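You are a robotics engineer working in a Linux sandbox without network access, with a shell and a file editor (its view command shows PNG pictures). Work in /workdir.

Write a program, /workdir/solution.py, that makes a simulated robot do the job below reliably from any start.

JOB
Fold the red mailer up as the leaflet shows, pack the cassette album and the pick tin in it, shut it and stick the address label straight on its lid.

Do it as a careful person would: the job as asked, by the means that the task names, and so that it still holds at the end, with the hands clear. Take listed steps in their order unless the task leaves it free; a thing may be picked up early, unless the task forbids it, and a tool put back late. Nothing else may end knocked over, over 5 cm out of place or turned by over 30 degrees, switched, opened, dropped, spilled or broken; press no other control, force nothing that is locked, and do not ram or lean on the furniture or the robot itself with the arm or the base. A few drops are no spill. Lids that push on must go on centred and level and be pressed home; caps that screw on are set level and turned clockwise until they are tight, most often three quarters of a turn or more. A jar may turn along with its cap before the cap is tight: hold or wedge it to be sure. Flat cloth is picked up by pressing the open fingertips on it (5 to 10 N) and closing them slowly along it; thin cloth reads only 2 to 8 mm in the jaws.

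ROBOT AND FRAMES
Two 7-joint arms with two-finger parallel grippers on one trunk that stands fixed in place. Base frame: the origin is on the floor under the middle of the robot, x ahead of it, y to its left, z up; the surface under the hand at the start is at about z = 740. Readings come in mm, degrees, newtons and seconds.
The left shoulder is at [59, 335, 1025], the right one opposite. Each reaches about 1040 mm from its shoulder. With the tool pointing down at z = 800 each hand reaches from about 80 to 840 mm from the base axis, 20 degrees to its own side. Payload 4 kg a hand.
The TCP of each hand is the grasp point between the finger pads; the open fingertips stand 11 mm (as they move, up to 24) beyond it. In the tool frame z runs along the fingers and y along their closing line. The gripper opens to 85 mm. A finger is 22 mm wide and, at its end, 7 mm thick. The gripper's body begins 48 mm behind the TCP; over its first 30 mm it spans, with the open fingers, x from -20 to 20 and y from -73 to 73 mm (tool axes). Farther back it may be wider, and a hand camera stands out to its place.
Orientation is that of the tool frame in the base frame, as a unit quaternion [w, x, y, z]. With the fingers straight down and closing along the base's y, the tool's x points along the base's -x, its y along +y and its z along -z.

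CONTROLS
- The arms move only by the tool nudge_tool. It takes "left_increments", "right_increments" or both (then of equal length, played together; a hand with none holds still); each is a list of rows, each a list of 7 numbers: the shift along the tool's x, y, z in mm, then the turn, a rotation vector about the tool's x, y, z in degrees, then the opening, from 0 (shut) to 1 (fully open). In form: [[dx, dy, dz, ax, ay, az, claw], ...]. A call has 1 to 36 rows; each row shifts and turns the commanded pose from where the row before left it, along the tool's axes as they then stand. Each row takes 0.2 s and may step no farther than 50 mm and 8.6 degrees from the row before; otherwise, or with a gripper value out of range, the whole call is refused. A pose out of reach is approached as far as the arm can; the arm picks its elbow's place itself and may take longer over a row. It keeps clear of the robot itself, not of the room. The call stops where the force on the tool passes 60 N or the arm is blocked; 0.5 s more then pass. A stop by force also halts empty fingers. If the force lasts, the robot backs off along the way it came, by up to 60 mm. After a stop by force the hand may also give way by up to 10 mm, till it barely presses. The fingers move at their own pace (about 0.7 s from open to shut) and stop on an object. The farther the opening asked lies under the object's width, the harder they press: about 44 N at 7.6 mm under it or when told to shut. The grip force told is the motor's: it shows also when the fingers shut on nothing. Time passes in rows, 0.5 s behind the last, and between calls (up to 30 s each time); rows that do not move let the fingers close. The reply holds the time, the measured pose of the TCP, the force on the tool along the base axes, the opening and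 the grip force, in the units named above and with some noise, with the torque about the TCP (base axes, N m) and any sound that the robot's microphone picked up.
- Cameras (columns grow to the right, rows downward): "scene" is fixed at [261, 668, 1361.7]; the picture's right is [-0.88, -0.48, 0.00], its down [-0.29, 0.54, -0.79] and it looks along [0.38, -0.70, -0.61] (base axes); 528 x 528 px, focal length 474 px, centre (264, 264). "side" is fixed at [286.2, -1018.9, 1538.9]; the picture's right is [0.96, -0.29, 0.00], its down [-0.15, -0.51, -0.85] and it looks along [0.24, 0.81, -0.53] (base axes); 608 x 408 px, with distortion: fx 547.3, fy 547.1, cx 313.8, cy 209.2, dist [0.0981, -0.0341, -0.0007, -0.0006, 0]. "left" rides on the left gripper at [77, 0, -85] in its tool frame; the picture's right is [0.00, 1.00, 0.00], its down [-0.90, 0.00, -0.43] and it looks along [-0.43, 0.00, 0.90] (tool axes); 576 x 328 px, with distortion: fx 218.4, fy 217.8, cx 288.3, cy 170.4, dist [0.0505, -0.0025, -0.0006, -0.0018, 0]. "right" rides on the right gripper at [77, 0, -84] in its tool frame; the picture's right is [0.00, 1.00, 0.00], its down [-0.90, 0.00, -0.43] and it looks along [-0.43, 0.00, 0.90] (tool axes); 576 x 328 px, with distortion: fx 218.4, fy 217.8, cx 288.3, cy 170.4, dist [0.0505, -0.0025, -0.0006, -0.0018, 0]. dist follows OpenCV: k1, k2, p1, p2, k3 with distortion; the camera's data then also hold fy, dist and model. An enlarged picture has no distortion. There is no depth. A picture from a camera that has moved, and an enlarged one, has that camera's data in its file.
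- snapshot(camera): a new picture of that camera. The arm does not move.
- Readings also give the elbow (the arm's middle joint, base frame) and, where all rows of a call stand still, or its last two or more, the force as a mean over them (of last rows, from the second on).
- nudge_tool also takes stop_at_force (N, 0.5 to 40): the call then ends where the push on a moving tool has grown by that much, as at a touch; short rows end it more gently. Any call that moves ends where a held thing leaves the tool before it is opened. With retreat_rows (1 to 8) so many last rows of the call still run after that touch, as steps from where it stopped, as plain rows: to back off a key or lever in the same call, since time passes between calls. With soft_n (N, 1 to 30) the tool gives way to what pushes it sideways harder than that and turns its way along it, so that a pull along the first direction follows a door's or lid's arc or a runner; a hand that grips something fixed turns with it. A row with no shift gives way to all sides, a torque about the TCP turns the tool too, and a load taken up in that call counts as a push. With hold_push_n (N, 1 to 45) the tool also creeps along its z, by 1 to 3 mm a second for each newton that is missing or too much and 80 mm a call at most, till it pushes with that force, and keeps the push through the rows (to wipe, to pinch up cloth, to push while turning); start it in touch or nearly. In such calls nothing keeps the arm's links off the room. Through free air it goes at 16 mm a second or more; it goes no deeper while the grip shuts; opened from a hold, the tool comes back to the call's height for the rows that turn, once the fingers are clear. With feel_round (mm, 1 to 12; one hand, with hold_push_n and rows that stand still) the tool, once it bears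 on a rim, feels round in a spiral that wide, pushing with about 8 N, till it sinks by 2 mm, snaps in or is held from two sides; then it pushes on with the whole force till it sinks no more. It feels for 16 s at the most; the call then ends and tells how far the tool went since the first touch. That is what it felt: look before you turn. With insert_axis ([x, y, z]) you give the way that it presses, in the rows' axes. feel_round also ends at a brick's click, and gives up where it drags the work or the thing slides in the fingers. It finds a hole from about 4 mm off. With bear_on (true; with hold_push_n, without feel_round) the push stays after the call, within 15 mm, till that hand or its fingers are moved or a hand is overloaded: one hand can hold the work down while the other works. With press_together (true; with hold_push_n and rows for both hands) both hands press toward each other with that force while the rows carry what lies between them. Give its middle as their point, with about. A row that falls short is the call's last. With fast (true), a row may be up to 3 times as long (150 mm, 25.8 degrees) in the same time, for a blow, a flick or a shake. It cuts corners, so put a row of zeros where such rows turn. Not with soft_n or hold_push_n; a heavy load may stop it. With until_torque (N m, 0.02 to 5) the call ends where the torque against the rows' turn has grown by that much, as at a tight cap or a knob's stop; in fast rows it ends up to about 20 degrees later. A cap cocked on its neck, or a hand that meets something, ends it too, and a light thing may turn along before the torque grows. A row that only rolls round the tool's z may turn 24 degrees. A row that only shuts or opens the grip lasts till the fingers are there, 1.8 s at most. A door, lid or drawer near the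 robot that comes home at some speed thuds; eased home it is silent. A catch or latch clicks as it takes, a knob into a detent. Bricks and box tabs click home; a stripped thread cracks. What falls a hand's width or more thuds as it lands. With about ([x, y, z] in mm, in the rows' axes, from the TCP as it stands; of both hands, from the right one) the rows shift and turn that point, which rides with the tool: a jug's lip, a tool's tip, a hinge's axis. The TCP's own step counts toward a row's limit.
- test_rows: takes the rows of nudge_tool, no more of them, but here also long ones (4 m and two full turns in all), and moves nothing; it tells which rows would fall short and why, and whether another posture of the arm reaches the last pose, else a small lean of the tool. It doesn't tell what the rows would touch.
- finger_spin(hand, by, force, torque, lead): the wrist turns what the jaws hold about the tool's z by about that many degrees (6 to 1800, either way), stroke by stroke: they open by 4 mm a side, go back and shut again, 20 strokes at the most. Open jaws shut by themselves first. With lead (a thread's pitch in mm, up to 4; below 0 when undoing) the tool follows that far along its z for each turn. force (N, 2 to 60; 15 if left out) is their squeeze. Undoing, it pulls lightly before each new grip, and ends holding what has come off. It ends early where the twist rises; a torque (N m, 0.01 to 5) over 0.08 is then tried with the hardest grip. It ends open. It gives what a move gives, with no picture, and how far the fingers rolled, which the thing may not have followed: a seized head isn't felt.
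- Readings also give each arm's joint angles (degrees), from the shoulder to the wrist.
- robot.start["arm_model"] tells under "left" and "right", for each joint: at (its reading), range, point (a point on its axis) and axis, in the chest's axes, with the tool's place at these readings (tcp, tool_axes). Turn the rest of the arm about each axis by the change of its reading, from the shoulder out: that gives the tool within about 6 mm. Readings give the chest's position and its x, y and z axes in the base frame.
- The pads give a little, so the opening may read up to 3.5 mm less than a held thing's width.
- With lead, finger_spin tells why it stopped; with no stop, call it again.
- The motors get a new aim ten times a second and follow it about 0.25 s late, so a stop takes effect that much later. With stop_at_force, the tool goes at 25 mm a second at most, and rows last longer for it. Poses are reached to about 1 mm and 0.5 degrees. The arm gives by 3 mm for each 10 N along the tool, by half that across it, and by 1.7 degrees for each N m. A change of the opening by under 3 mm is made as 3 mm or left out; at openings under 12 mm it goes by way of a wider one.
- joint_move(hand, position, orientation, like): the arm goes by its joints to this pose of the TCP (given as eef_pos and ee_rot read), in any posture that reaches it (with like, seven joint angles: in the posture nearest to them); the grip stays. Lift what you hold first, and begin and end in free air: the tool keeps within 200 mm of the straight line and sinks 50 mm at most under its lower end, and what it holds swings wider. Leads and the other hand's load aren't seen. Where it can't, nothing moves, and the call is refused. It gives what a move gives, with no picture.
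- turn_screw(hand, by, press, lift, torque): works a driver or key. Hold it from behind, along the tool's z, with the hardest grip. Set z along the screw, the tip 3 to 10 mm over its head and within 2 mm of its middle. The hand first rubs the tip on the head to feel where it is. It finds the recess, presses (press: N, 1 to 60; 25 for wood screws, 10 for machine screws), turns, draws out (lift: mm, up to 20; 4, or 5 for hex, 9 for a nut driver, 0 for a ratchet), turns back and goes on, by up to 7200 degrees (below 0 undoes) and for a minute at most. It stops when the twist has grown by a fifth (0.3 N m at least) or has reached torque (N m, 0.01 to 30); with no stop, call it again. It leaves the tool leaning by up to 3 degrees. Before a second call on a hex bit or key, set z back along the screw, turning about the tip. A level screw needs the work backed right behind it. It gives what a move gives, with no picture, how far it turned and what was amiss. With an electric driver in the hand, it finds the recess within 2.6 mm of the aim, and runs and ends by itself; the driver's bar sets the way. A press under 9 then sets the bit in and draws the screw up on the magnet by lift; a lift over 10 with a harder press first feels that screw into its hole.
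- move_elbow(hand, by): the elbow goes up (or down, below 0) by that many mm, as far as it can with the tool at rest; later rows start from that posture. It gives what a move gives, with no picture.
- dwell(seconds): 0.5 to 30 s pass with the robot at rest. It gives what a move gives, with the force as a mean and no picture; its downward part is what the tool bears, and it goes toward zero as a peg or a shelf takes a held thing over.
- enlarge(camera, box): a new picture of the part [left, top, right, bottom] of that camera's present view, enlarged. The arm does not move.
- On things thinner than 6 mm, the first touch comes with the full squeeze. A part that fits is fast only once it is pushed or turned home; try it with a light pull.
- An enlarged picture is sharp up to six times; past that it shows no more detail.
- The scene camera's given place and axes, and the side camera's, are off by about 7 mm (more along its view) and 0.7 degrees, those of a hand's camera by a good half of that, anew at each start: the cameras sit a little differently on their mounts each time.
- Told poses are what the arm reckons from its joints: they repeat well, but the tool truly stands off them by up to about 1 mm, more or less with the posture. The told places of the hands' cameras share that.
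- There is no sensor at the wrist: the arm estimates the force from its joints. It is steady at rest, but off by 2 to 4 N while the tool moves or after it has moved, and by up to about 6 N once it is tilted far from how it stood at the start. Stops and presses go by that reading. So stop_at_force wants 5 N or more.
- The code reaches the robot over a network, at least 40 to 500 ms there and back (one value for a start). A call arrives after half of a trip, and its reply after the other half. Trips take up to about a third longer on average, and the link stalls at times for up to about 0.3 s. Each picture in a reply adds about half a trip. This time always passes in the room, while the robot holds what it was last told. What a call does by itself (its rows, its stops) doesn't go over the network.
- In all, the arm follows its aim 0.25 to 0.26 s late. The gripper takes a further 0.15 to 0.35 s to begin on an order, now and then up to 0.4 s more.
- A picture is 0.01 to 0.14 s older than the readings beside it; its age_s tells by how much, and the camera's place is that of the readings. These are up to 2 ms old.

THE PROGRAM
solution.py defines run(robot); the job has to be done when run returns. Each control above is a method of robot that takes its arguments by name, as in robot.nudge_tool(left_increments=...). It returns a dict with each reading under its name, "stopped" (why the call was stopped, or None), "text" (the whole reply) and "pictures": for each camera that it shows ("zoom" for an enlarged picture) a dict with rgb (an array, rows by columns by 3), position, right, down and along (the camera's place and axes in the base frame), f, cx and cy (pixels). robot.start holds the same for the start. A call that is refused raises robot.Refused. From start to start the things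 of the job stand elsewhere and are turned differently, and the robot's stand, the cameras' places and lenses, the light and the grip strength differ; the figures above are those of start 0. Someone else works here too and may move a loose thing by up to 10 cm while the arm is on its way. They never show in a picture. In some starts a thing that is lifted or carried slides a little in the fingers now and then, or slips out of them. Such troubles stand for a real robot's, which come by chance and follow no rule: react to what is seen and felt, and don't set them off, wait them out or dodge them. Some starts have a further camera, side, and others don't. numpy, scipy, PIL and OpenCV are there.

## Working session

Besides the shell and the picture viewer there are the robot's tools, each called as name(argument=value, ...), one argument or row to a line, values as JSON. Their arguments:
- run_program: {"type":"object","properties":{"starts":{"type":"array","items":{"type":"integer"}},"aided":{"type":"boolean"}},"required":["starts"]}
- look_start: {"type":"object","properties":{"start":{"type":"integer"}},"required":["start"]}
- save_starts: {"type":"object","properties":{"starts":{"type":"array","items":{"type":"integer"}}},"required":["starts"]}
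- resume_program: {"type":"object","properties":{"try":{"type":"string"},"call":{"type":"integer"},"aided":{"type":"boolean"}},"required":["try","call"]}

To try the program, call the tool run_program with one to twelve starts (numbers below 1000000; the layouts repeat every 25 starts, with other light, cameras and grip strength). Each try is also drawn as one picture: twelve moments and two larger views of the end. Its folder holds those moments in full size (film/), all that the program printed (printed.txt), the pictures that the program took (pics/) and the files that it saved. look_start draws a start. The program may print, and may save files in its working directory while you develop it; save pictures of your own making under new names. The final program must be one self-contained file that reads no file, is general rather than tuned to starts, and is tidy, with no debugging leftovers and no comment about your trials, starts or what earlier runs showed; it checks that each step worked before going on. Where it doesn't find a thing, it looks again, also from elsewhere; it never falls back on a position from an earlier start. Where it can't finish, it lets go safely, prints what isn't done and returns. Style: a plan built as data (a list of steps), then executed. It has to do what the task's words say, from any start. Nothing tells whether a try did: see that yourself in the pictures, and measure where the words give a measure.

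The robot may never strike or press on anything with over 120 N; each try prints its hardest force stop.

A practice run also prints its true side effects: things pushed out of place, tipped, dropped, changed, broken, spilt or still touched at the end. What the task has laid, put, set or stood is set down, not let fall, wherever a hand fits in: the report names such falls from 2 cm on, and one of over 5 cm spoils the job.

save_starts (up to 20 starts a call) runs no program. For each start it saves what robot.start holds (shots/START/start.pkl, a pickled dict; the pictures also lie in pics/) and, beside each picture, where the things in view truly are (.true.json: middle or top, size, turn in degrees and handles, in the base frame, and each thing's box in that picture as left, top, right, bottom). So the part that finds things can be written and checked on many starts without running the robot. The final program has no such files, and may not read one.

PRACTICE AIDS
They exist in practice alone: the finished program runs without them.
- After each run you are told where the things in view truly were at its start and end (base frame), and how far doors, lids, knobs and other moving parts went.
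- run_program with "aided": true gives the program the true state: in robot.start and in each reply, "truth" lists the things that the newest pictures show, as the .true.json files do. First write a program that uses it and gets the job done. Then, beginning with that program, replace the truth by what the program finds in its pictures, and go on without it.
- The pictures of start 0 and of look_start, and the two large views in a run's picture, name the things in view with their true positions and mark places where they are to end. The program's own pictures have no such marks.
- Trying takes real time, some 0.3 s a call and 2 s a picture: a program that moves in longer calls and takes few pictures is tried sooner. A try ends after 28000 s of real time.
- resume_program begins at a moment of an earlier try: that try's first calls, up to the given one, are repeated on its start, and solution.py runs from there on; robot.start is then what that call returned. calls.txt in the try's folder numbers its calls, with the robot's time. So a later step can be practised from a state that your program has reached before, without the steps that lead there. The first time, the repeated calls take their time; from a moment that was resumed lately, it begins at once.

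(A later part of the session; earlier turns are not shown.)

run_program(
  starts=[67,49,26,36,48,65,71,60,52,28,30,31],
  aided=true,
)

```text
start 67: the program ran to its end; ended at 1162 s after 476 calls; force stops 0; side effects: none; picture: runs/087_start67/film.png
truly, at the start (base frame, mm): red mailer middle [595.0, -31.0, 741.0], turned -84.0 degrees; cassette album middle [859.0, 250.0, 774.0], turned -110.0 degrees; red mailer inside top [599.0, -31.0, 743.0], turned -84.0 degrees; pick tin middle [722.0, 334.0, 750.0], turned -92.0 degrees; address label middle [739.0, -320.0, 816.0], turned -54.0 degrees; red mailer right front ear middle [529.0, -147.0, 741.0], turned to -0.0 degrees (shut 90.0, open 0.0); red mailer right outer wall middle [607.0, -144.0, 741.0], turned to -0.0 degrees (shut 90.0, open 0.0); red mailer right wall top middle [610.0, -173.0, 741.0], turned to 0.0 degrees (shut 90.0, open 0.0); red mailer front wall middle [516.0, -40.0, 741.0], turned to 0.0 degrees (shut 90.0, open 0.0); red mailer right inner wall middle [613.0, -201.0, 741.0], turned to 0.0 degrees (shut 90.0, open 0.0); red mailer right back ear middle [684.0, -131.0, 741.0], turned to 0.0 degrees (shut 90.0, open 0.0); red mailer back wall middle [674.0, -23.0, 741.0], turned to -0.0 degrees (shut 90.0, open 0.0); red mailer left front ear middle [506.0, 68.0, 741.0], turned to -0.0 degrees (shut 90.0, open 0.0); red mailer left outer wall middle [583.0, 82.0, 741.0], turned to -0.0 degrees (shut 90.0, open 0.0); red mailer right lid wing middle [763.0, -109.0, 741.0], turned to 0.0 degrees (shut 90.0, open 0.0); red mailer left wall top middle [580.0, 111.0, 741.0], turned to 0.0 degrees (shut 90.0, open 0.0)
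truly, at the end (base frame, mm): red mailer middle [630.0, -15.0, 741.0], turned -89.0 degrees; cassette album middle [620.0, -17.0, 751.0], turned -88.0 degrees; red mailer inside top [634.0, -14.0, 743.0], turned -89.0 degrees; pick tin middle [626.0, -25.0, 770.0], turned -89.0 degrees; address label middle [636.0, -16.0, 792.0], turned -90.0 degrees; red mailer right wall top middle [631.0, -100.0, 793.0], turned to 88.6 degrees (shut 90.0, open 0.0); red mailer right front ear middle [598.0, -100.0, 767.0], turned to 89.4 degrees (shut 90.0, open 0.0); red mailer left wall top middle [629.0, 71.0, 793.0], turned to 88.7 degrees (shut 90.0, open 0.0); red mailer right outer wall middle [631.0, -103.0, 767.0], turned to 89.4 degrees (shut 90.0, open 0.0); red mailer left front ear middle [597.0, 70.0, 767.0], turned to 89.4 degrees (shut 90.0, open 0.0); red mailer right inner wall middle [631.0, -96.0, 768.0], turned to 90.6 degrees (shut 90.0, open 0.0); red mailer right lid wing middle [637.0, -87.0, 772.0], turned to 103.3 degrees (shut 90.0, open 0.0); red mailer left outer wall middle [629.0, 74.0, 767.0], turned to 89.4 degrees (shut 90.0, open 0.0); red mailer right back ear middle [664.0, -99.0, 768.0], turned to 89.4 degrees (shut 90.0, open 0.0); red mailer left inner wall middle [629.0, 67.0, 768.0], turned to 90.5 degrees (shut 90.0, open 0.0); red mailer left lid wing middle [635.0, 58.0, 772.0], turned to 103.3 degrees (shut 90.0, open 0.0)
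truly, parts that move: red mailer right front ear turns from 90 (shut) to 0 (open) degrees: -0 at the start, -27.9 to 154.6 on the way, 89.4 at the end; red mailer right outer wall turns from 90 (shut) to 0 (open) degrees: -0 at the start, -0 to 90.5 on the way, 89.4 at the end; red mailer right wall top turns from 90 (shut) to 0 (open) degrees: 0 at the start, 0 to 94 on the way, 88.6 at the end; red mailer front wall turns from 90 (shut) to 0 (open) degrees: 0 at the start, 0 to 146.6 on the way, 86.5 at the end; red mailer right inner wall turns from 90 (shut) to 0 (open) degrees: 0 at the start, 0 to 109.5 on the way, 90.6 at the end; red mailer right back ear turns from 90 (shut) to 0 (open) degrees: 0 at the start, 0 to 166.1 on the way, 89.4 at the end; red mailer back wall turns from 90 (shut) to 0 (open) degrees: -0 at the start, -2.3 to 112.6 on the way, 84 at the end; red mailer left front ear turns from 90 (shut) to 0 (open) degrees: -0 at the start, -27.9 to 161.6 on the way, 89.4 at the end
all done 1162s real 1894s

start 49: the program ran to its end; ended at 1007 s after 450 calls; force stops 0; side effects: none; picture: runs/087_start49/film.png
truly, at the start (base frame, mm): red mailer middle [614.0, 78.0, 741.0], turned -111.0 degrees; cassette album middle [706.0, 371.0, 774.0], turned -108.0 degrees; red mailer inside top [617.0, 77.0, 743.0], turned -111.0 degrees; pick tin middle [634.0, 358.0, 750.0], turned -98.0 degrees; address label middle [763.0, -252.0, 816.0], turned -124.0 degrees; red mailer left front ear middle [579.0, 207.0, 741.0], turned to -0.0 degrees (shut 90.0, open 0.0); red mailer right inner wall middle [553.0, -82.0, 741.0], turned to 0.0 degrees (shut 90.0, open 0.0); red mailer right front ear middle [502.0,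 5.0, 741.0], turned to -0.0 degrees (shut 90.0, open 0.0); red mailer right wall top middle [563.0, -55.0, 741.0], turned to 0.0 degrees (shut 90.0, open 0.0); red mailer left inner wall middle [674.0, 238.0, 741.0], turned to 0.0 degrees (shut 90.0, open 0.0); red mailer right outer wall middle [573.0, -28.0, 741.0], turned to -0.0 degrees (shut 90.0, open 0.0); red mailer left wall top middle [664.0, 212.0, 741.0], turned to 0.0 degrees (shut 90.0, open 0.0); red mailer left outer wall middle [654.0, 185.0, 741.0], turned to -0.0 degrees (shut 90.0, open 0.0); red mailer front wall middle [540.0, 106.0, 741.0], turned to 0.0 degrees (shut 90.0, open 0.0); red mailer right back ear middle [648.0, -51.0, 741.0], turned to 0.0 degrees (shut 90.0, open 0.0); red mailer left back ear middle [725.0, 152.0, 741.0], turned to 0.0 degrees (shut 90.0, open 0.0)
truly, at the end (base frame, mm): red mailer middle [560.0, -14.0, 741.0], turned -88.0 degrees; cassette album middle [551.0, -18.0, 751.0], turned -87.0 degrees; red mailer inside top [564.0, -14.0, 743.0], turned -88.0 degrees; pick tin middle [556.0, -28.0, 770.0], turned -87.0 degrees; address label middle [567.0, -15.0, 792.0], turned -88.0 degrees; red mailer right wall top middle [563.0, -100.0, 793.0], turned to 87.5 degrees (shut 90.0, open 0.0); red mailer right front ear middle [532.0, -101.0, 767.0], turned to 89.4 degrees (shut 90.0, open 0.0); red mailer left wall top middle [556.0, 71.0, 793.0], turned to 87.7 degrees (shut 90.0, open 0.0); red mailer right outer wall middle [564.0, -103.0, 767.0], turned to 89.4 degrees (shut 90.0, open 0.0); red mailer right inner wall middle [563.0, -96.0, 768.0], turned to 91.7 degrees (shut 90.0, open 0.0); red mailer right lid wing middle [570.0, -87.0, 772.0], turned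 to 103.3 degrees (shut 90.0, open 0.0); red mailer left front ear middle [525.0, 69.0, 767.0], turned to 89.4 degrees (shut 90.0, open 0.0); red mailer right back ear middle [597.0, -98.0, 768.0], turned to 89.5 degrees (shut 90.0, open 0.0); red mailer left outer wall middle [556.0, 74.0, 767.0], turned to 89.4 degrees (shut 90.0, open 0.0); red mailer left inner wall middle [557.0, 67.0, 768.0], turned to 91.5 degrees (shut 90.0, open 0.0); red mailer left lid wing middle [563.0, 59.0, 772.0], turned to 103.3 degrees (shut 90.0, open 0.0)
truly, parts that move: red mailer left front ear turns from 90 (shut) to 0 (open) degrees: -0 at the start, -28.2 to 162 on the way, 89.4 at the end; red mailer right inner wall turns from 90 (shut) to 0 (open) degrees: 0 at the start, 0 to 108.6 on the way, 91.7 at the end; red mailer right front ear turns from 90 (shut) to 0 (open) degrees: -0 at the start, -28.2 to 154.2 on the way, 89.4 at the end; red mailer right wall top turns from 90 (shut) to 0 (open) degrees: 0 at the start, 0 to 92.9 on the way, 87.5 at the end; red mailer left inner wall turns from 90 (shut) to 0 (open) degrees: 0 at the start, 0 to 109.2 on the way, 91.5 at the end; red mailer right outer wall turns from 90 (shut) to 0 (open) degrees: -0 at the start, -0 to 90.5 on the way, 89.4 at the end; red mailer left wall top turns from 90 (shut) to 0 (open) degrees: 0 at the start, 0 to 91.6 on the way, 87.7 at the end; red mailer left outer wall turns from 90 (shut) to 0 (open) degrees: -0 at the start, -0 to 90.5 on the way, 89.4 at the end
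all done 1007s real 1688s

start 26: the program ran to its end; ended at 1089 s after 457 calls; force stops 0; side effects: none; picture: runs/087_start26/film.png
truly, at the start (base frame, mm): red mailer middle [635.0, 69.0, 741.0], turned -92.0 degrees; cassette album middle [701.0, 367.0, 774.0], turned -107.0 degrees; red mailer inside top [639.0, 69.0, 743.0], turned -92.0 degrees; pick tin middle [584.0, 322.0, 750.0], turned -82.0 degrees; address label middle [583.0, -343.0, 816.0], turned -68.0 degrees; red mailer right front ear middle [552.0, -37.0, 741.0], turned to -0.0 degrees (shut 90.0, open 0.0); red mailer right inner wall middle [628.0, -102.0, 741.0], turned to 0.0 degrees (shut 90.0, open 0.0); red mailer right wall top middle [629.0, -74.0, 741.0], turned to 0.0 degrees (shut 90.0, open 0.0); red mailer right outer wall middle [630.0, -45.0, 741.0], turned to -0.0 degrees (shut 90.0, open 0.0); label feeder middle [632.0, -323.0, 777.0], turned -68.0 degrees; red mailer front wall middle [556.0, 72.0, 741.0], turned to 0.0 degrees (shut 90.0, open 0.0); red mailer right back ear middle [709.0, -43.0, 741.0], turned to 0.0 degrees (shut 90.0, open 0.0); red mailer left front ear middle [561.0, 180.0, 741.0], turned to -0.0 degrees (shut 90.0, open 0.0); red mailer left inner wall middle [641.0, 240.0, 741.0], turned to 0.0 degrees (shut 90.0, open 0.0); red mailer left wall top middle [640.0, 211.0, 741.0], turned to 0.0 degrees (shut 90.0, open 0.0); red mailer left outer wall middle [639.0, 183.0, 741.0], turned to -0.0 degrees (shut 90.0, open 0.0)
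truly, at the end (base frame, mm): red mailer middle [561.0, -5.0, 741.0], turned -88.0 degrees; cassette album middle [555.0, -7.0, 751.0], turned -87.0 degrees; red mailer inside top [565.0, -5.0, 743.0], turned -88.0 degrees; pick tin middle [559.0, -18.0, 770.0], turned -87.0 degrees; address label middle [566.0, -5.0, 792.0], turned -88.0 degrees; label feeder middle [632.0, -323.0, 777.0], turned -68.0 degrees; red mailer right wall top middle [564.0, -90.0, 793.0], turned to 88.6 degrees (shut 90.0, open 0.0); red mailer left wall top middle [557.0, 80.0, 793.0], turned to 89.7 degrees (shut 90.0, open 0.0); red mailer right front ear middle [532.0, -91.0, 767.0], turned to 89.4 degrees (shut 90.0, open 0.0); red mailer left front ear middle [525.0, 79.0, 767.0], turned to 89.4 degrees (shut 90.0, open 0.0); red mailer right outer wall middle [564.0, -94.0, 767.0], turned to 89.4 degrees (shut 90.0, open 0.0); red mailer left outer wall middle [557.0, 83.0, 767.0], turned to 89.4 degrees (shut 90.0, open 0.0); red mailer right inner wall middle [564.0, -86.0, 768.0], turned to 90.6 degrees (shut 90.0, open 0.0); red mailer right lid wing middle [569.0, -78.0, 772.0], turned to 103.3 degrees (shut 90.0, open 0.0); red mailer left inner wall middle [557.0, 76.0, 768.0], turned to 89.5 degrees (shut 90.0, open 0.0); red mailer left lid wing middle [563.0, 68.0, 772.0], turned to 103.3 degrees (shut 90.0, open 0.0)
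truly, parts that move: red mailer right front ear turns from 90 (shut) to 0 (open) degrees: -0 at the start, -27.9 to 156 on the way, 89.4 at the end; red mailer right inner wall turns from 90 (shut) to 0 (open) degrees: 0 at the start, 0 to 108.9 on the way, 90.6 at the end; red mailer right wall top turns from 90 (shut) to 0 (open) degrees: 0 at the start, 0 to 94.7 on the way, 88.6 at the end; red mailer right outer wall turns from 90 (shut) to 0 (open) degrees: -0 at the start, -0 to 90.5 on the way, 89.4 at the end; red mailer front wall turns from 90 (shut) to 0 (open) degrees: 0 at the start, 0 to 146.5 on the way, 86.8 at the end; red mailer right back ear turns from 90 (shut) to 0 (open) degrees: 0 at the start, 0 to 162.4 on the way, 89.4 at the end; red mailer left front ear turns from 90 (shut) to 0 (open) degrees: -0 at the start, -27.9 to 159.1 on the way, 89.4 at the end; red mailer left inner wall turns from 90 (shut) to 0 (open) degrees: 0 at the start, 0 to 109.4 on the way, 89.5 at the end
all done 1089s real 1794s

start 36: the program ran to its end; ended at 1149 s after 476 calls; force stops 0; side effects: none; picture: runs/087_start36/film.png
truly, at the start (base frame, mm): red mailer middle [592.0, -14.0, 741.0], turned -94.0 degrees; cassette album middle [822.0, 237.0, 774.0], turned -63.0 degrees; red mailer inside top [596.0, -14.0, 743.0], turned -94.0 degrees; pick tin middle [732.0, 229.0, 750.0], turned -69.0 degrees; address label middle [677.0, -316.0, 816.0], turned -70.0 degrees; red mailer right inner wall middle [580.0, -184.0, 741.0], turned to 0.0 degrees (shut 90.0, open 0.0); red mailer right front ear middle [507.0, -116.0, 741.0], turned to -0.0 degrees (shut 90.0, open 0.0); red mailer right wall top middle [582.0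, -156.0, 741.0], turned to 0.0 degrees (shut 90.0, open 0.0); red mailer right outer wall middle [584.0, -127.0, 741.0], turned to -0.0 degrees (shut 90.0, open 0.0); red mailer right back ear middle [663.0, -127.0, 741.0], turned to 0.0 degrees (shut 90.0, open 0.0); red mailer front wall middle [513.0, -8.0, 741.0], turned to 0.0 degrees (shut 90.0, open 0.0); label feeder middle [727.0, -298.0, 777.0], turned -70.0 degrees; red mailer left front ear middle [522.0, 100.0, 741.0], turned to -0.0 degrees (shut 90.0, open 0.0); red mailer left inner wall middle [605.0, 157.0, 741.0], turned to 0.0 degrees (shut 90.0, open 0.0); red mailer left wall top middle [603.0, 129.0, 741.0], turned to 0.0 degrees (shut 90.0, open 0.0); red mailer back wall middle [672.0, -19.0, 741.0], turned to -0.0 degrees (shut 90.0, open 0.0)
truly, at the end (base frame, mm): red mailer middle [556.0, -11.0, 741.0], turned -85.0 degrees; cassette album middle [543.0, -13.0, 751.0], turned -85.0 degrees; red mailer inside top [560.0, -11.0, 743.0], turned -85.0 degrees; pick tin middle [553.0, -24.0, 770.0], turned -84.0 degrees; address label middle [561.0, -11.0, 792.0], turned -87.0 degrees; red mailer right wall top middle [563.0, -96.0, 793.0], turned to 87.1 degrees (shut 90.0, open 0.0); red mailer right front ear middle [531.0, -99.0, 767.0], turned to 89.4 degrees (shut 90.0, open 0.0); red mailer left wall top middle [549.0, 74.0, 793.0], turned to 87.8 degrees (shut 90.0, open 0.0); red mailer right outer wall middle [563.0, -100.0, 767.0], turned to 89.4 degrees (shut 90.0, open 0.0); red mailer right inner wall middle [562.0, -93.0, 768.0], turned to 92.0 degrees (shut 90.0, open 0.0); red mailer left front ear middle [517.0, 71.0, 767.0], turned to 89.4 degrees (shut 90.0, open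 0.0); red mailer right lid wing middle [568.0, -83.0, 772.0], turned to 103.3 degrees (shut 90.0, open 0.0); red mailer left outer wall middle [548.0, 77.0, 767.0], turned to 89.4 degrees (shut 90.0, open 0.0); red mailer left inner wall middle [549.0, 70.0, 768.0], turned to 91.3 degrees (shut 90.0, open 0.0); red mailer right back ear middle [596.0, -94.0, 768.0], turned to 89.4 degrees (shut 90.0, open 0.0); red mailer left lid wing middle [556.0, 62.0, 772.0], turned to 103.3 degrees (shut 90.0, open 0.0)
truly, parts that move: red mailer right inner wall turns from 90 (shut) to 0 (open) degrees: 0 at the start, 0 to 108.4 on the way, 92 at the end; red mailer right front ear turns from 90 (shut) to 0 (open) degrees: -0 at the start, -27.9 to 157.8 on the way, 89.4 at the end; red mailer right wall top turns from 90 (shut) to 0 (open) degrees: 0 at the start, 0 to 92.3 on the way, 87.1 at the end; red mailer right outer wall turns from 90 (shut) to 0 (open) degrees: -0 at the start, -0 to 90.5 on the way, 89.4 at the end; red mailer right back ear turns from 90 (shut) to 0 (open) degrees: 0 at the start, 0 to 166.2 on the way, 89.4 at the end; red mailer front wall turns from 90 (shut) to 0 (open) degrees: 0 at the start, 0 to 146.5 on the way, 86.9 at the end; red mailer left front ear turns from 90 (shut) to 0 (open) degrees: -0 at the start, -27.9 to 160.6 on the way, 89.4 at the end; red mailer left inner wall turns from 90 (shut) to 0 (open) degrees: 0 at the start, 0 to 108.9 on the way, 91.3 at the end
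all done 1149s real 1861s

start 48: the program ran to its end; ended at 1150 s after 455 calls; force stops 0; side effects: none; picture: runs/087_start48/film.png
truly, at the start (base frame, mm): red mailer middle [620.0, 30.0, 741.0], turned -92.0 degrees; cassette album middle [773.0, 263.0, 774.0], turned -103.0 degrees; red mailer inside top [624.0, 30.0, 743.0], turned -92.0 degrees; pick tin middle [615.0, 322.0, 750.0], turned -72.0 degrees; address label middle [619.0, -346.0, 816.0], turned -66.0 degrees; red mailer left front ear middle [546.0, 141.0, 741.0], turned to -0.0 degrees (shut 90.0, open 0.0); red mailer left inner wall middle [626.0, 201.0, 741.0], turned to 0.0 degrees (shut 90.0, open 0.0); red mailer left wall top middle [625.0, 173.0, 741.0], turned to 0.0 degrees (shut 90.0, open 0.0); red mailer left outer wall middle [624.0, 144.0, 741.0], turned to -0.0 degrees (shut 90.0, open 0.0); red mailer right front ear middle [538.0, -76.0, 741.0], turned to -0.0 degrees (shut 90.0, open 0.0); red mailer right inner wall middle [614.0, -141.0, 741.0], turned to 0.0 degrees (shut 90.0, open 0.0); red mailer right wall top middle [615.0, -113.0, 741.0], turned to 0.0 degrees (shut 90.0, open 0.0); red mailer right outer wall middle [616.0, -84.0, 741.0], turned to -0.0 degrees (shut 90.0, open 0.0); label feeder middle [668.0, -325.0, 777.0], turned -66.0 degrees; red mailer front wall middle [541.0, 33.0, 741.0], turned to -0.0 degrees (shut 90.0, open 0.0); red mailer left back ear middle [702.0, 135.0, 741.0], turned to 0.0 degrees (shut 90.0, open 0.0)
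truly, at the end (base frame, mm): red mailer middle [603.0, -24.0, 741.0], turned -88.0 degrees; cassette album middle [597.0, -26.0, 751.0], turned -88.0 degrees; red mailer inside top [607.0, -24.0, 743.0], turned -88.0 degrees; pick tin middle [601.0, -36.0, 770.0], turned -88.0 degrees; address label middle [609.0, -25.0, 792.0], turned -88.0 degrees; label feeder middle [668.0, -325.0, 777.0], turned -66.0 degrees; red mailer right wall top middle [606.0, -109.0, 793.0], turned to 88.2 degrees (shut 90.0, open 0.0); red mailer right front ear middle [573.0, -110.0, 767.0], turned to 89.4 degrees (shut 90.0, open 0.0); red mailer right outer wall middle [606.0, -112.0, 767.0], turned to 89.4 degrees (shut 90.0, open 0.0); red mailer right inner wall middle [606.0, -105.0, 768.0], turned to 91.0 degrees (shut 90.0, open 0.0); red mailer left wall top middle [601.0, 61.0, 793.0], turned to 88.7 degrees (shut 90.0, open 0.0); red mailer right lid wing middle [612.0, -96.0, 772.0], turned to 103.3 degrees (shut 90.0, open 0.0); red mailer left front ear middle [568.0, 60.0, 767.0], turned to 89.4 degrees (shut 90.0, open 0.0); red mailer right back ear middle [639.0, -108.0, 768.0], turned to 89.4 degrees (shut 90.0, open 0.0); red mailer left outer wall middle [601.0, 65.0, 767.0], turned to 89.4 degrees (shut 90.0, open 0.0); red mailer left inner wall middle [601.0, 58.0, 768.0], turned to 90.5 degrees (shut 90.0, open 0.0)
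truly, parts that move: red mailer left front ear turns from 90 (shut) to 0 (open) degrees: -0 at the start, -24.4 to 163.5 on the way, 89.4 at the end; red mailer left inner wall turns from 90 (shut) to 0 (open) degrees: 0 at the start, 0 to 108.6 on the way, 90.5 at the end; red mailer left wall top turns from 90 (shut) to 0 (open) degrees: 0 at the start, 0 to 92.1 on the way, 88.7 at the end; red mailer left outer wall turns from 90 (shut) to 0 (open) degrees: -0 at the start, -0 to 90.5 on the way, 89.4 at the end; red mailer right front ear turns from 90 (shut) to 0 (open) degrees: -0 at the start, -24.4 to 155.6 on the way, 89.4 at the end; red mailer right inner wall turns from 90 (shut) to 0 (open) degrees: 0 at the start, 0 to 109.1 on the way, 91 at the end; red mailer right wall top turns from 90 (shut) to 0 (open) degrees: 0 at the start, 0 to 93.6 on the way, 88.2 at the end; red mailer right outer wall turns from 90 (shut) to 0 (open) degrees: -0 at the start, -0 to 90.5 on the way, 89.4 at the end
all done 1150s real 1775s

start 65: the program ran to its end; ended at 1281 s after 449 calls; force stops 0; side effects: none; picture: runs/087_start65/film.png
truly, at the start (base frame, mm): red mailer middle [606.0, 1.0, 741.0], turned -89.0 degrees; cassette album middle [866.0, 232.0, 774.0], turned -96.0 degrees; red mailer inside top [610.0, 1.0, 743.0], turned -89.0 degrees; pick tin middle [745.0, 328.0, 750.0], turned -109.0 degrees; address label middle [788.0, -257.0, 816.0], turned -63.0 degrees; red mailer right front ear middle [531.0, -109.0, 741.0], turned to -0.0 degrees (shut 90.0, open 0.0); red mailer right inner wall middle [610.0, -170.0, 741.0], turned to 0.0 degrees (shut 90.0, open 0.0); red mailer right wall top middle [610.0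, -142.0, 741.0], turned to 0.0 degrees (shut 90.0, open 0.0); red mailer right outer wall middle [609.0, -113.0, 741.0], turned to -0.0 degrees (shut 90.0, open 0.0); red mailer left inner wall middle [602.0, 172.0, 741.0], turned to 0.0 degrees (shut 90.0, open 0.0); red mailer left front ear middle [525.0, 108.0, 741.0], turned to -0.0 degrees (shut 90.0, open 0.0); red mailer left wall top middle [603.0, 144.0, 741.0], turned to 0.0 degrees (shut 90.0, open 0.0); red mailer front wall middle [527.0, -1.0, 741.0], turned to -0.0 degrees (shut 90.0, open 0.0); red mailer right back ear middle [687.0, -105.0, 741.0], turned to 0.0 degrees (shut 90.0, open 0.0); red mailer left outer wall middle [603.0, 115.0, 741.0], turned to -0.0 degrees (shut 90.0, open 0.0); red mailer back wall middle [686.0, 3.0, 741.0], turned to -0.0 degrees (shut 90.0, open 0.0)
truly, at the end (base frame, mm): red mailer middle [632.0, -21.0, 741.0], turned -88.0 degrees; cassette album middle [626.0, -24.0, 751.0], turned -87.0 degrees; red mailer inside top [636.0, -21.0, 743.0], turned -88.0 degrees; pick tin middle [630.0, -33.0, 770.0], turned -87.0 degrees; address label middle [638.0, -23.0, 792.0], turned -89.0 degrees; red mailer right wall top middle [636.0, -107.0, 793.0], turned to 87.6 degrees (shut 90.0, open 0.0); red mailer right front ear middle [604.0, -108.0, 767.0], turned to 89.4 degrees (shut 90.0, open 0.0); red mailer right outer wall middle [636.0, -110.0, 767.0], turned to 89.4 degrees (shut 90.0, open 0.0); red mailer right inner wall middle [635.0, -103.0, 768.0], turned to 91.5 degrees (shut 90.0, open 0.0); red mailer left wall top middle [629.0, 64.0, 793.0], turned to 88.7 degrees (shut 90.0, open 0.0); red mailer right lid wing middle [641.0, -94.0, 772.0],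 turned to 103.3 degrees (shut 90.0, open 0.0); red mailer left front ear middle [597.0, 62.0, 767.0], turned to 89.4 degrees (shut 90.0, open 0.0); red mailer right back ear middle [669.0, -105.0, 768.0], turned to 89.4 degrees (shut 90.0, open 0.0); red mailer left outer wall middle [629.0, 67.0, 767.0], turned to 89.4 degrees (shut 90.0, open 0.0); red mailer left inner wall middle [629.0, 60.0, 768.0], turned to 90.5 degrees (shut 90.0, open 0.0); red mailer front wall middle [577.0, -24.0, 767.0], turned to 86.4 degrees (shut 90.0, open 0.0)
truly, parts that move: red mailer right front ear turns from 90 (shut) to 0 (open) degrees: -0 at the start, -25.1 to 153.1 on the way, 89.4 at the end; red mailer right inner wall turns from 90 (shut) to 0 (open) degrees: 0 at the start, 0 to 109.7 on the way, 91.5 at the end; red mailer right wall top turns from 90 (shut) to 0 (open) degrees: 0 at the start, 0 to 93.8 on the way, 87.6 at the end; red mailer right outer wall turns from 90 (shut) to 0 (open) degrees: -0 at the start, -0 to 90.5 on the way, 89.4 at the end; red mailer left inner wall turns from 90 (shut) to 0 (open) degrees: 0 at the start, 0 to 109.5 on the way, 90.5 at the end; red mailer left front ear turns from 90 (shut) to 0 (open) degrees: -0 at the start, -25.1 to 161.3 on the way, 89.4 at the end; red mailer left wall top turns from 90 (shut) to 0 (open) degrees: 0 at the start, 0 to 91.9 on the way, 88.7 at the end; red mailer front wall turns from 90 (shut) to 0 (open) degrees: -0 at the start, -0 to 145.1 on the way, 86.4 at the end
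all done 1280s real 1937s

start 71: the program ran to its end; ended at 1163 s after 450 calls; force stops 0; side effects: none; picture: runs/087_start71/film.png
truly, at the start (base frame, mm): red mailer middle [629.0, 71.0, 741.0], turned -99.0 degrees; cassette album middle [842.0, 225.0, 774.0], turned -86.0 degrees; red mailer inside top [633.0, 70.0, 743.0], turned -99.0 degrees; pick tin middle [774.0, 271.0, 750.0], turned -100.0 degrees; address label middle [759.0, -322.0, 816.0], turned -67.0 degrees; red mailer right inner wall middle [601.0, -98.0, 741.0], turned to 0.0 degrees (shut 90.0, open 0.0); red mailer right wall top middle [606.0, -70.0, 741.0], turned to 0.0 degrees (shut 90.0, open 0.0); red mailer right front ear middle [534.0, -23.0, 741.0], turned to -0.0 degrees (shut 90.0, open 0.0); red mailer right outer wall middle [611.0, -42.0, 741.0], turned to -0.0 degrees (shut 90.0, open 0.0); red mailer right back ear middle [689.0, -49.0, 741.0], turned to 0.0 degrees (shut 90.0, open 0.0); red mailer left front ear middle [570.0, 190.0, 741.0], turned to -0.0 degrees (shut 90.0, open 0.0); red mailer front wall middle [551.0, 84.0, 741.0], turned to 0.0 degrees (shut 90.0, open 0.0); red mailer left inner wall middle [657.0, 239.0, 741.0], turned to 0.0 degrees (shut 90.0, open 0.0); red mailer left wall top middle [653.0, 212.0, 741.0], turned to 0.0 degrees (shut 90.0, open 0.0); red mailer left outer wall middle [648.0, 183.0, 741.0], turned to -0.0 degrees (shut 90.0, open 0.0); red mailer right lid wing middle [770.0, -49.0, 741.0], turned to 0.0 degrees (shut 90.0, open 0.0)
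truly, at the end (base frame, mm): red mailer middle [631.0, -16.0, 741.0], turned -88.0 degrees; cassette album middle [623.0, -19.0, 751.0], turned -87.0 degrees; red mailer inside top [635.0, -16.0, 743.0], turned -88.0 degrees; pick tin middle [629.0, -28.0, 770.0], turned -87.0 degrees; address label middle [637.0, -18.0, 792.0], turned -88.0 degrees; red mailer right wall top middle [634.0, -101.0, 793.0], turned to 88.2 degrees (shut 90.0, open 0.0); red mailer right front ear middle [603.0, -102.0, 767.0], turned to 89.4 degrees (shut 90.0, open 0.0); red mailer left wall top middle [628.0, 69.0, 793.0], turned to 89.0 degrees (shut 90.0, open 0.0); red mailer right outer wall middle [634.0, -104.0, 767.0], turned to 89.4 degrees (shut 90.0, open 0.0); red mailer right inner wall middle [634.0, -97.0, 768.0], turned to 91.0 degrees (shut 90.0, open 0.0); red mailer left front ear middle [596.0, 68.0, 767.0], turned to 89.4 degrees (shut 90.0, open 0.0); red mailer right lid wing middle [640.0, -88.0, 772.0], turned to 103.3 degrees (shut 90.0, open 0.0); red mailer left outer wall middle [628.0, 73.0, 767.0], turned to 89.4 degrees (shut 90.0, open 0.0); red mailer left inner wall middle [628.0, 66.0, 768.0], turned to 90.2 degrees (shut 90.0, open 0.0); red mailer right back ear middle [668.0, -100.0, 768.0], turned to 89.4 degrees (shut 90.0, open 0.0); red mailer left lid wing middle [635.0, 57.0, 772.0], turned to 103.3 degrees (shut 90.0, open 0.0)
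truly, parts that move: red mailer right inner wall turns from 90 (shut) to 0 (open) degrees: 0 at the start, 0 to 108.8 on the way, 91 at the end; red mailer right wall top turns from 90 (shut) to 0 (open) degrees: 0 at the start, 0 to 93.7 on the way, 88.2 at the end; red mailer right front ear turns from 90 (shut) to 0 (open) degrees: -0 at the start, -27.9 to 155.2 on the way, 89.4 at the end; red mailer right outer wall turns from 90 (shut) to 0 (open) degrees: -0 at the start, -0 to 90.5 on the way, 89.4 at the end; red mailer right back ear turns from 90 (shut) to 0 (open) degrees: 0 at the start, 0 to 169.3 on the way, 89.4 at the end; red mailer left front ear turns from 90 (shut) to 0 (open) degrees: -0 at the start, -27.9 to 160.4 on the way, 89.4 at the end; red mailer front wall turns from 90 (shut) to 0 (open) degrees: 0 at the start, 0 to 146.7 on the way, 87.5 at the end; red mailer left inner wall turns from 90 (shut) to 0 (open) degrees: 0 at the start, 0 to 109.7 on the way, 90.2 at the end
all done 1163s real 1847s

start 60: the program ran to its end; ended at 1158 s after 471 calls; force stops 0; side effects: none; picture: runs/087_start60/film.png
truly, at the start (base frame, mm): red mailer middle [604.0, 15.0, 741.0], turned -90.0 degrees; cassette album middle [835.0, 283.0, 774.0], turned -95.0 degrees; red mailer inside top [608.0, 15.0, 743.0], turned -90.0 degrees; pick tin middle [761.0, 259.0, 750.0], turned -67.0 degrees; address label middle [787.0, -325.0, 816.0], turned -90.0 degrees; red mailer right front ear middle [526.0, -93.0, 741.0], turned to -0.0 degrees (shut 90.0, open 0.0); red mailer right wall top middle [604.0, -128.0, 741.0], turned to 0.0 degrees (shut 90.0, open 0.0); red mailer right inner wall middle [604.0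, -156.0, 741.0], turned to 0.0 degrees (shut 90.0, open 0.0); red mailer right outer wall middle [604.0, -99.0, 741.0], turned to -0.0 degrees (shut 90.0, open 0.0); red mailer front wall middle [525.0, 15.0, 741.0], turned to 0.0 degrees (shut 90.0, open 0.0); red mailer left front ear middle [526.0, 123.0, 741.0], turned to -0.0 degrees (shut 90.0, open 0.0); red mailer left inner wall middle [604.0, 186.0, 741.0], turned to 0.0 degrees (shut 90.0, open 0.0); red mailer right back ear middle [683.0, -93.0, 741.0], turned to 0.0 degrees (shut 90.0, open 0.0); red mailer left wall top middle [604.0, 158.0, 741.0], turned to 0.0 degrees (shut 90.0, open 0.0); red mailer left outer wall middle [604.0, 129.0, 741.0], turned to -0.0 degrees (shut 90.0, open 0.0); red mailer back wall middle [684.0, 15.0, 741.0], turned to -0.0 degrees (shut 90.0, open 0.0)
truly, at the end (base frame, mm): red mailer middle [558.0, 2.0, 741.0], turned -86.0 degrees; cassette album middle [549.0, -1.0, 751.0], turned -85.0 degrees; red mailer inside top [562.0, 2.0, 743.0], turned -86.0 degrees; pick tin middle [554.0, -10.0, 770.0], turned -85.0 degrees; address label middle [564.0, 2.0, 792.0], turned -86.0 degrees; red mailer left wall top middle [552.0, 87.0, 793.0], turned to 89.1 degrees (shut 90.0, open 0.0); red mailer right wall top middle [565.0, -83.0, 793.0], turned to 88.1 degrees (shut 90.0, open 0.0); red mailer left front ear middle [520.0, 84.0, 767.0], turned to 89.4 degrees (shut 90.0, open 0.0); red mailer right front ear middle [533.0, -86.0, 767.0], turned to 89.4 degrees (shut 90.0, open 0.0); red mailer left outer wall middle [552.0, 90.0, 767.0], turned to 89.4 degrees (shut 90.0, open 0.0); red mailer left inner wall middle [552.0, 83.0, 768.0], turned to 90.1 degrees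 (shut 90.0, open 0.0); red mailer right outer wall middle [565.0, -87.0, 767.0], turned to 89.4 degrees (shut 90.0, open 0.0); red mailer left lid wing middle [559.0, 75.0, 772.0], turned to 103.3 degrees (shut 90.0, open 0.0); red mailer right inner wall middle [565.0, -80.0, 768.0], turned to 91.1 degrees (shut 90.0, open 0.0); red mailer left back ear middle [585.0, 89.0, 768.0], turned to 89.4 degrees (shut 90.0, open 0.0); red mailer right lid wing middle [570.0, -70.0, 772.0], turned to 103.3 degrees (shut 90.0, open 0.0)
truly, parts that move: red mailer right front ear turns from 90 (shut) to 0 (open) degrees: -0 at the start, -30.6 to 156.8 on the way, 89.4 at the end; red mailer right wall top turns from 90 (shut) to 0 (open) degrees: 0 at the start, 0 to 94.2 on the way, 88.1 at the end; red mailer right inner wall turns from 90 (shut) to 0 (open) degrees: 0 at the start, 0 to 109.7 on the way, 91.1 at the end; red mailer right outer wall turns from 90 (shut) to 0 (open) degrees: -0 at the start, -0 to 90.5 on the way, 89.4 at the end; red mailer front wall turns from 90 (shut) to 0 (open) degrees: 0 at the start, 0 to 147.3 on the way, 87.1 at the end; red mailer left front ear turns from 90 (shut) to 0 (open) degrees: -0 at the start, -30.6 to 161.8 on the way, 89.4 at the end; red mailer left inner wall turns from 90 (shut) to 0 (open) degrees: 0 at the start, 0 to 108.9 on the way, 90.1 at the end; red mailer right back ear turns from 90 (shut) to 0 (open) degrees: 0 at the start, 0 to 161.8 on the way, 89.4 at the end
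all done 1158s real 1826s

start 52: the program ran to its end; ended at 1080 s after 472 calls; force stops 0; side effects: none; picture: runs/087_start52/film.png
truly, at the start (base frame, mm): red mailer middle [594.0, 12.0, 741.0], turned -89.0 degrees; cassette album middle [828.0, 301.0, 774.0], turned -86.0 degrees; red mailer inside top [598.0, 12.0, 743.0], turned -89.0 degrees; pick tin middle [553.0, 328.0, 750.0], turned -86.0 degrees; address label middle [756.0, -213.0, 816.0], turned -101.0 degrees; red mailer right front ear middle [518.0, -98.0, 741.0], turned to -0.0 degrees (shut 90.0, open 0.0); red mailer right inner wall middle [598.0, -159.0, 741.0], turned to 0.0 degrees (shut 90.0, open 0.0); red mailer right wall top middle [597.0, -131.0, 741.0], turned to 0.0 degrees (shut 90.0, open 0.0); red mailer right outer wall middle [597.0, -102.0, 741.0], turned to -0.0 degrees (shut 90.0, open 0.0); red mailer right back ear middle [675.0, -94.0, 741.0], turned to 0.0 degrees (shut 90.0, open 0.0); red mailer front wall middle [515.0, 11.0, 741.0], turned to 0.0 degrees (shut 90.0, open 0.0); red mailer left inner wall middle [590.0, 183.0, 741.0], turned to 0.0 degrees (shut 90.0, open 0.0); red mailer left wall top middle [591.0, 155.0, 741.0], turned to 0.0 degrees (shut 90.0, open 0.0); red mailer back wall middle [674.0, 14.0, 741.0], turned to -0.0 degrees (shut 90.0, open 0.0); red mailer right lid wing middle [755.0, -80.0, 741.0], turned to 0.0 degrees (shut 90.0, open 0.0); red mailer left front ear middle [514.0, 119.0, 741.0], turned to -0.0 degrees (shut 90.0, open 0.0)
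truly, at the end (base frame, mm): red mailer middle [556.0, -13.0, 741.0], turned -86.0 degrees; cassette album middle [543.0, -15.0, 751.0], turned -86.0 degrees; red mailer inside top [560.0, -13.0, 743.0], turned -86.0 degrees; pick tin middle [549.0, -27.0, 770.0], turned -86.0 degrees; address label middle [562.0, -13.0, 792.0], turned -87.0 degrees; red mailer right wall top middle [561.0, -98.0, 793.0], turned to 88.2 degrees (shut 90.0, open 0.0); red mailer right front ear middle [528.0, -100.0, 768.0], turned to 89.4 degrees (shut 90.0, open 0.0); red mailer left wall top middle [550.0, 72.0, 793.0], turned to 88.3 degrees (shut 90.0, open 0.0); red mailer right outer wall middle [561.0, -101.0, 767.0], turned to 89.4 degrees (shut 90.0, open 0.0); red mailer right inner wall middle [561.0, -94.0, 768.0], turned to 91.0 degrees (shut 90.0, open 0.0); red mailer left front ear middle [518.0, 70.0, 768.0], turned to 89.4 degrees (shut 90.0, open 0.0); red mailer right lid wing middle [566.0, -85.0, 772.0], turned to 103.3 degrees (shut 90.0, open 0.0); red mailer left outer wall middle [550.0, 76.0, 767.0], turned to 89.4 degrees (shut 90.0, open 0.0); red mailer right back ear middle [594.0, -96.0, 768.0], turned to 89.4 degrees (shut 90.0, open 0.0); red mailer left inner wall middle [551.0, 68.0, 768.0], turned to 90.9 degrees (shut 90.0, open 0.0); red mailer left lid wing middle [557.0, 60.0, 772.0], turned to 103.3 degrees (shut 90.0, open 0.0)
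truly, parts that move: red mailer right front ear turns from 90 (shut) to 0 (open) degrees: -0 at the start, -27.9 to 155.5 on the way, 89.4 at the end; red mailer right inner wall turns from 90 (shut) to 0 (open) degrees: 0 at the start, 0 to 109.5 on the way, 91 at the end; red mailer right wall top turns from 90 (shut) to 0 (open) degrees: 0 at the start, 0 to 94.3 on the way, 88.2 at the end; red mailer right outer wall turns from 90 (shut) to 0 (open) degrees: -0 at the start, -0 to 90.5 on the way, 89.4 at the end; red mailer right back ear turns from 90 (shut) to 0 (open) degrees: 0 at the start, 0 to 163 on the way, 89.4 at the end; red mailer front wall turns from 90 (shut) to 0 (open) degrees: 0 at the start, 0 to 146.4 on the way, 84.6 at the end; red mailer left inner wall turns from 90 (shut) to 0 (open) degrees: 0 at the start, 0 to 109.2 on the way, 90.9 at the end; red mailer left wall top turns from 90 (shut) to 0 (open) degrees: 0 at the start, 0 to 92.2 on the way, 88.3 at the end
all done 1080s real 1748s

start 28: the program ran to its end; ended at 1174 s after 445 calls; force stops 0; side effects: none; picture: runs/087_start28/film.png
truly, at the start (base frame, mm): red mailer middle [609.0, 116.0, 741.0], turned -94.0 degrees; cassette album middle [772.0, 279.0, 774.0], turned -93.0 degrees; red mailer inside top [613.0, 116.0, 743.0], turned -94.0 degrees; pick tin middle [660.0, 362.0, 750.0], turned -70.0 degrees; address label middle [655.0, -332.0, 816.0], turned -78.0 degrees; red mailer right inner wall middle [598.0, -54.0, 742.0], turned to 0.0 degrees (shut 90.0, open 0.0); red mailer right wall top middle [600.0, -26.0, 742.0], turned to 0.0 degrees (shut 90.0, open 0.0); red mailer right front ear middle [524.0, 14.0, 741.0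], turned to 0.0 degrees (shut 90.0, open 0.0); red mailer right outer wall middle [602.0, 3.0, 741.0], turned to 0.0 degrees (shut 90.0, open 0.0); red mailer right back ear middle [680.0, 3.0, 741.0], turned to 0.0 degrees (shut 90.0, open 0.0); red mailer left inner wall middle [621.0, 287.0, 742.0], turned to 0.0 degrees (shut 90.0, open 0.0); red mailer left front ear middle [539.0, 230.0, 742.0], turned to -0.0 degrees (shut 90.0, open 0.0); label feeder middle [707.0, -320.0, 777.0], turned -78.0 degrees; red mailer left wall top middle [619.0, 259.0, 742.0], turned to 0.0 degrees (shut 90.0, open 0.0); red mailer left outer wall middle [617.0, 230.0, 742.0], turned to 0.0 degrees (shut 90.0, open 0.0); red mailer front wall middle [530.0, 122.0, 741.0], turned to -0.0 degrees (shut 90.0, open 0.0)
truly, at the end (base frame, mm): red mailer middle [607.0, -25.0, 741.0], turned -89.0 degrees; cassette album middle [598.0, -27.0, 751.0], turned -88.0 degrees; red mailer inside top [611.0, -25.0, 743.0], turned -89.0 degrees; pick tin middle [603.0, -36.0, 770.0], turned -88.0 degrees; address label middle [613.0, -26.0, 792.0], turned -89.0 degrees; red mailer right wall top middle [609.0, -110.0, 793.0], turned to 87.8 degrees (shut 90.0, open 0.0); red mailer right front ear middle [577.0, -111.0, 767.0], turned to 89.4 degrees (shut 90.0, open 0.0); red mailer right outer wall middle [609.0, -113.0, 767.0], turned to 89.4 degrees (shut 90.0, open 0.0); label feeder middle [707.0, -320.0, 777.0], turned -78.0 degrees; red mailer right inner wall middle [609.0, -106.0, 768.0], turned to 91.4 degrees (shut 90.0, open 0.0); red mailer right lid wing middle [615.0, -97.0, 772.0], turned to 103.3 degrees (shut 90.0, open 0.0); red mailer left wall top middle [605.0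, 60.0, 793.0], turned to 87.9 degrees (shut 90.0, open 0.0); red mailer left front ear middle [573.0, 60.0, 767.0], turned to 89.4 degrees (shut 90.0, open 0.0); red mailer right back ear middle [642.0, -109.0, 768.0], turned to 89.4 degrees (shut 90.0, open 0.0); red mailer left outer wall middle [605.0, 64.0, 767.0], turned to 89.4 degrees (shut 90.0, open 0.0); red mailer left inner wall middle [605.0, 57.0, 768.0], turned to 91.3 degrees (shut 90.0, open 0.0)
truly, parts that move: red mailer right inner wall turns from 90 (shut) to 0 (open) degrees: 0 at the start, 0 to 109.5 on the way, 91.4 at the end; red mailer right wall top turns from 90 (shut) to 0 (open) degrees: 0 at the start, 0 to 93.5 on the way, 87.8 at the end; red mailer right front ear turns from 90 (shut) to 0 (open) degrees: 0 at the start, -27.9 to 153.8 on the way, 89.4 at the end; red mailer right outer wall turns from 90 (shut) to 0 (open) degrees: 0 at the start, 0 to 90.5 on the way, 89.4 at the end; red mailer right back ear turns from 90 (shut) to 0 (open) degrees: 0 at the start, 0 to 167.6 on the way, 89.4 at the end; red mailer left inner wall turns from 90 (shut) to 0 (open) degrees: 0 at the start, 0 to 108.5 on the way, 91.3 at the end; red mailer left front ear turns from 90 (shut) to 0 (open) degrees: -0 at the start, -27.9 to 161.7 on the way, 89.4 at the end; red mailer left wall top turns from 90 (shut) to 0 (open) degrees: 0 at the start, 0 to 91.9 on the way, 87.9 at the end
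all done 1173s real 1973s

start 30: the program ran to its end; ended at 388 s after 147 calls; force stops 1, the hardest at 60 N; side effects: none; picture: runs/087_start30/film.png
truly, at the start (base frame, mm): red mailer middle [637.0, -168.0, 741.0], turned -76.0 degrees; cassette album middle [853.0, 138.0, 774.0], turned -51.0 degrees; red mailer inside top [641.0, -167.0, 743.0], turned -76.0 degrees; pick tin middle [598.0, 176.0, 750.0], turned -96.0 degrees; address label middle [745.0, -375.0, 816.0], turned -109.0 degrees; red mailer front wall middle [560.0, -187.0, 741.0], turned to 0.0 degrees (shut 90.0, open 0.0); red mailer right front ear middle [587.0, -292.0, 741.0], turned to -0.0 degrees (shut 90.0, open 0.0); red mailer right outer wall middle [665.0, -279.0, 741.0], turned to -0.0 degrees (shut 90.0, open 0.0); red mailer left front ear middle [535.0, -82.0, 741.0], turned to -0.0 degrees (shut 90.0, open 0.0); red mailer right wall top middle [672.0, -307.0, 741.0], turned to 0.0 degrees (shut 90.0, open 0.0); red mailer right inner wall middle [678.0, -334.0, 741.0], turned to 0.0 degrees (shut 90.0, open 0.0); red mailer left inner wall middle [596.0, -2.0, 741.0], turned to 0.0 degrees (shut 90.0, open 0.0); red mailer left outer wall middle [610.0, -58.0, 741.0], turned to -0.0 degrees (shut 90.0, open 0.0); red mailer right back ear middle [739.0, -255.0, 741.0], turned to 0.0 degrees (shut 90.0, open 0.0); red mailer back wall middle [715.0, -149.0, 741.0], turned to -0.0 degrees (shut 90.0, open 0.0); red mailer left wall top middle [603.0, -30.0, 741.0], turned to 0.0 degrees (shut 90.0, open 0.0)
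truly, at the end (base frame, mm): red mailer middle [539.0, -126.0, 741.0], turned -88.0 degrees; cassette album middle [853.0, 138.0, 774.0], turned -51.0 degrees; red mailer inside top [543.0, -126.0, 743.0], turned -88.0 degrees; pick tin middle [598.0, 176.0, 750.0], turned -96.0 degrees; address label middle [745.0, -375.0, 816.0], turned -109.0 degrees; red mailer left lid wing middle [656.0, -28.0, 823.0], turned to 9.6 degrees (shut 90.0, open 0.0); red mailer right lid wing middle [664.0, -218.0, 821.0], turned to 0.0 degrees (shut 90.0, open 0.0); red mailer right front ear middle [482.0, -236.0, 765.0], turned to -11.6 degrees (shut 90.0, open 0.0); red mailer left front ear middle [476.0, -20.0, 765.0], turned to -11.6 degrees (shut 90.0, open 0.0); red mailer left inner wall middle [534.0, 45.0, 742.0], turned to -0.0 degrees (shut 90.0, open 0.0); red mailer right inner wall middle [545.0, -298.0, 742.0], turned to -0.0 degrees (shut 90.0, open 0.0); red mailer left wall top middle [535.0, 16.0, 742.0], turned to 0.1 degrees (shut 90.0, open 0.0); red mailer right wall top middle [544.0, -269.0, 742.0], turned to 0.1 degrees (shut 90.0, open 0.0); red mailer left back ear middle [606.0, -16.0, 760.0], turned to 0.0 degrees (shut 90.0, open 0.0); red mailer tuck flap middle [709.0, -122.0, 877.0], turned to -0.0 degrees (shut 90.0, open 0.0); red mailer right back ear middle [612.0, -233.0, 760.0], turned to 0.0 degrees (shut 90.0, open 0.0)
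truly, parts that move: red mailer front wall turns from 90 (shut) to 0 (open) degrees: 0 at the start, 0 to 145.4 on the way, 86.2 at the end; red mailer right front ear turns from 90 (shut) to 0 (open) degrees: -0 at the start, -25.9 to -0 on the way, -11.6 at the end; red mailer right outer wall turns from 90 (shut) to 0 (open) degrees: -0 at the start, -0 to 1 on the way, 0.6 at the end; red mailer left front ear turns from 90 (shut) to 0 (open) degrees: -0 at the start, -25.9 to -0 on the way, -11.6 at the end; red mailer right wall top turns from 90 (shut) to 0 (open) degrees: 0 at the start, 0 to 0.1 on the way, 0.1 at the end; red mailer right inner wall turns from 90 (shut) to 0 (open) degrees: 0 at the start, 0 to 0 on the way, -0 at the end; red mailer left inner wall turns from 90 (shut) to 0 (open) degrees: 0 at the start, 0 to 0 on the way, -0 at the end; red mailer left outer wall turns from 90 (shut) to 0 (open) degrees: -0 at the start, -0 to 0.1 on the way, 0.1 at the end
failed at 3 lift the lid off the table: the mailer is not seen as it should be 387s real 535s

start 31: the program ran to its end; ended at 1017 s after 456 calls; force stops 0; side effects: none; picture: runs/087_start31/film.png
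truly, at the start (base frame, mm): red mailer middle [622.0, -1.0, 741.0], turned -103.0 degrees; cassette album middle [755.0, 169.0, 774.0], turned -77.0 degrees; red mailer inside top [626.0, -1.0, 743.0], turned -103.0 degrees; pick tin middle [731.0, 318.0, 750.0], turned -82.0 degrees; address label middle [770.0, -359.0, 816.0], turned -112.0 degrees; red mailer right inner wall middle [585.0, -168.0, 741.0], turned to 0.0 degrees (shut 90.0, open 0.0); red mailer right wall top middle [591.0, -140.0, 741.0], turned to 0.0 degrees (shut 90.0, open 0.0); red mailer right front ear middle [522.0, -89.0, 741.0], turned to -0.0 degrees (shut 90.0, open 0.0); red mailer right outer wall middle [597.0, -112.0, 741.0], turned to -0.0 degrees (shut 90.0, open 0.0); red mailer left front ear middle [570.0, 122.0, 741.0], turned to -0.0 degrees (shut 90.0, open 0.0); red mailer left inner wall middle [660.0, 166.0, 741.0], turned to 0.0 degrees (shut 90.0, open 0.0); red mailer left wall top middle [654.0, 139.0, 741.0], turned to 0.0 degrees (shut 90.0, open 0.0); red mailer right back ear middle [675.0, -123.0, 741.0], turned to 0.0 degrees (shut 90.0, open 0.0); red mailer left outer wall middle [647.0, 111.0, 741.0], turned to -0.0 degrees (shut 90.0, open 0.0); red mailer front wall middle [545.0, 17.0, 741.0], turned to -0.0 degrees (shut 90.0, open 0.0); red mailer left back ear middle [722.0, 88.0, 741.0], turned to 0.0 degrees (shut 90.0, open 0.0)
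truly, at the end (base frame, mm): red mailer middle [605.0, -81.0, 741.0], turned -89.0 degrees; cassette album middle [596.0, -84.0, 751.0], turned -89.0 degrees; red mailer inside top [609.0, -81.0, 743.0], turned -89.0 degrees; pick tin middle [600.0, -93.0, 770.0], turned -89.0 degrees; address label middle [611.0, -81.0, 792.0], turned -89.0 degrees; red mailer right wall top middle [607.0, -167.0, 793.0], turned to 86.8 degrees (shut 90.0, open 0.0); red mailer right front ear middle [575.0, -167.0, 767.0], turned to 89.4 degrees (shut 90.0, open 0.0); red mailer right outer wall middle [607.0, -170.0, 767.0], turned to 89.4 degrees (shut 90.0, open 0.0); red mailer right inner wall middle [606.0, -163.0, 768.0], turned to 92.3 degrees (shut 90.0, open 0.0); red mailer right lid wing middle [613.0, -154.0, 772.0], turned to 103.3 degrees (shut 90.0, open 0.0); red mailer right back ear middle [640.0, -166.0, 768.0], turned to 89.4 degrees (shut 90.0, open 0.0); red mailer front wall middle [550.0, -82.0, 767.0], turned to 87.0 degrees (shut 90.0, open 0.0); red mailer tuck flap middle [557.0, -82.0, 766.0], turned to 79.8 degrees (shut 90.0, open 0.0); red mailer lid middle [612.0, -81.0, 790.0], turned to 98.5 degrees (shut 90.0, open 0.0); red mailer back wall middle [662.0, -81.0, 767.0], turned to 83.9 degrees (shut 90.0, open 0.0); red mailer left wall top middle [604.0, 4.0, 793.0], turned to 88.1 degrees (shut 90.0, open 0.0)
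truly, parts that move: red mailer right inner wall turns from 90 (shut) to 0 (open) degrees: 0 at the start, 0 to 108.4 on the way, 92.3 at the end; red mailer right wall top turns from 90 (shut) to 0 (open) degrees: 0 at the start, 0 to 91.2 on the way, 86.8 at the end; red mailer right front ear turns from 90 (shut) to 0 (open) degrees: -0 at the start, -27.9 to 155.3 on the way, 89.4 at the end; red mailer right outer wall turns from 90 (shut) to 0 (open) degrees: -0 at the start, -0 to 90.6 on the way, 89.4 at the end; red mailer left front ear turns from 90 (shut) to 0 (open) degrees: -0 at the start, -27.9 to 159 on the way, 89.4 at the end; red mailer left inner wall turns from 90 (shut) to 0 (open) degrees: 0 at the start, 0 to 108.6 on the way, 91.1 at the end; red mailer left wall top turns from 90 (shut) to 0 (open) degrees: 0 at the start, 0 to 91.6 on the way, 88.1 at the end; red mailer right back ear turns from 90 (shut) to 0 (open) degrees: 0 at the start, 0 to 168.8 on the way, 89.4 at the end
all done 1017s real 1770s
```

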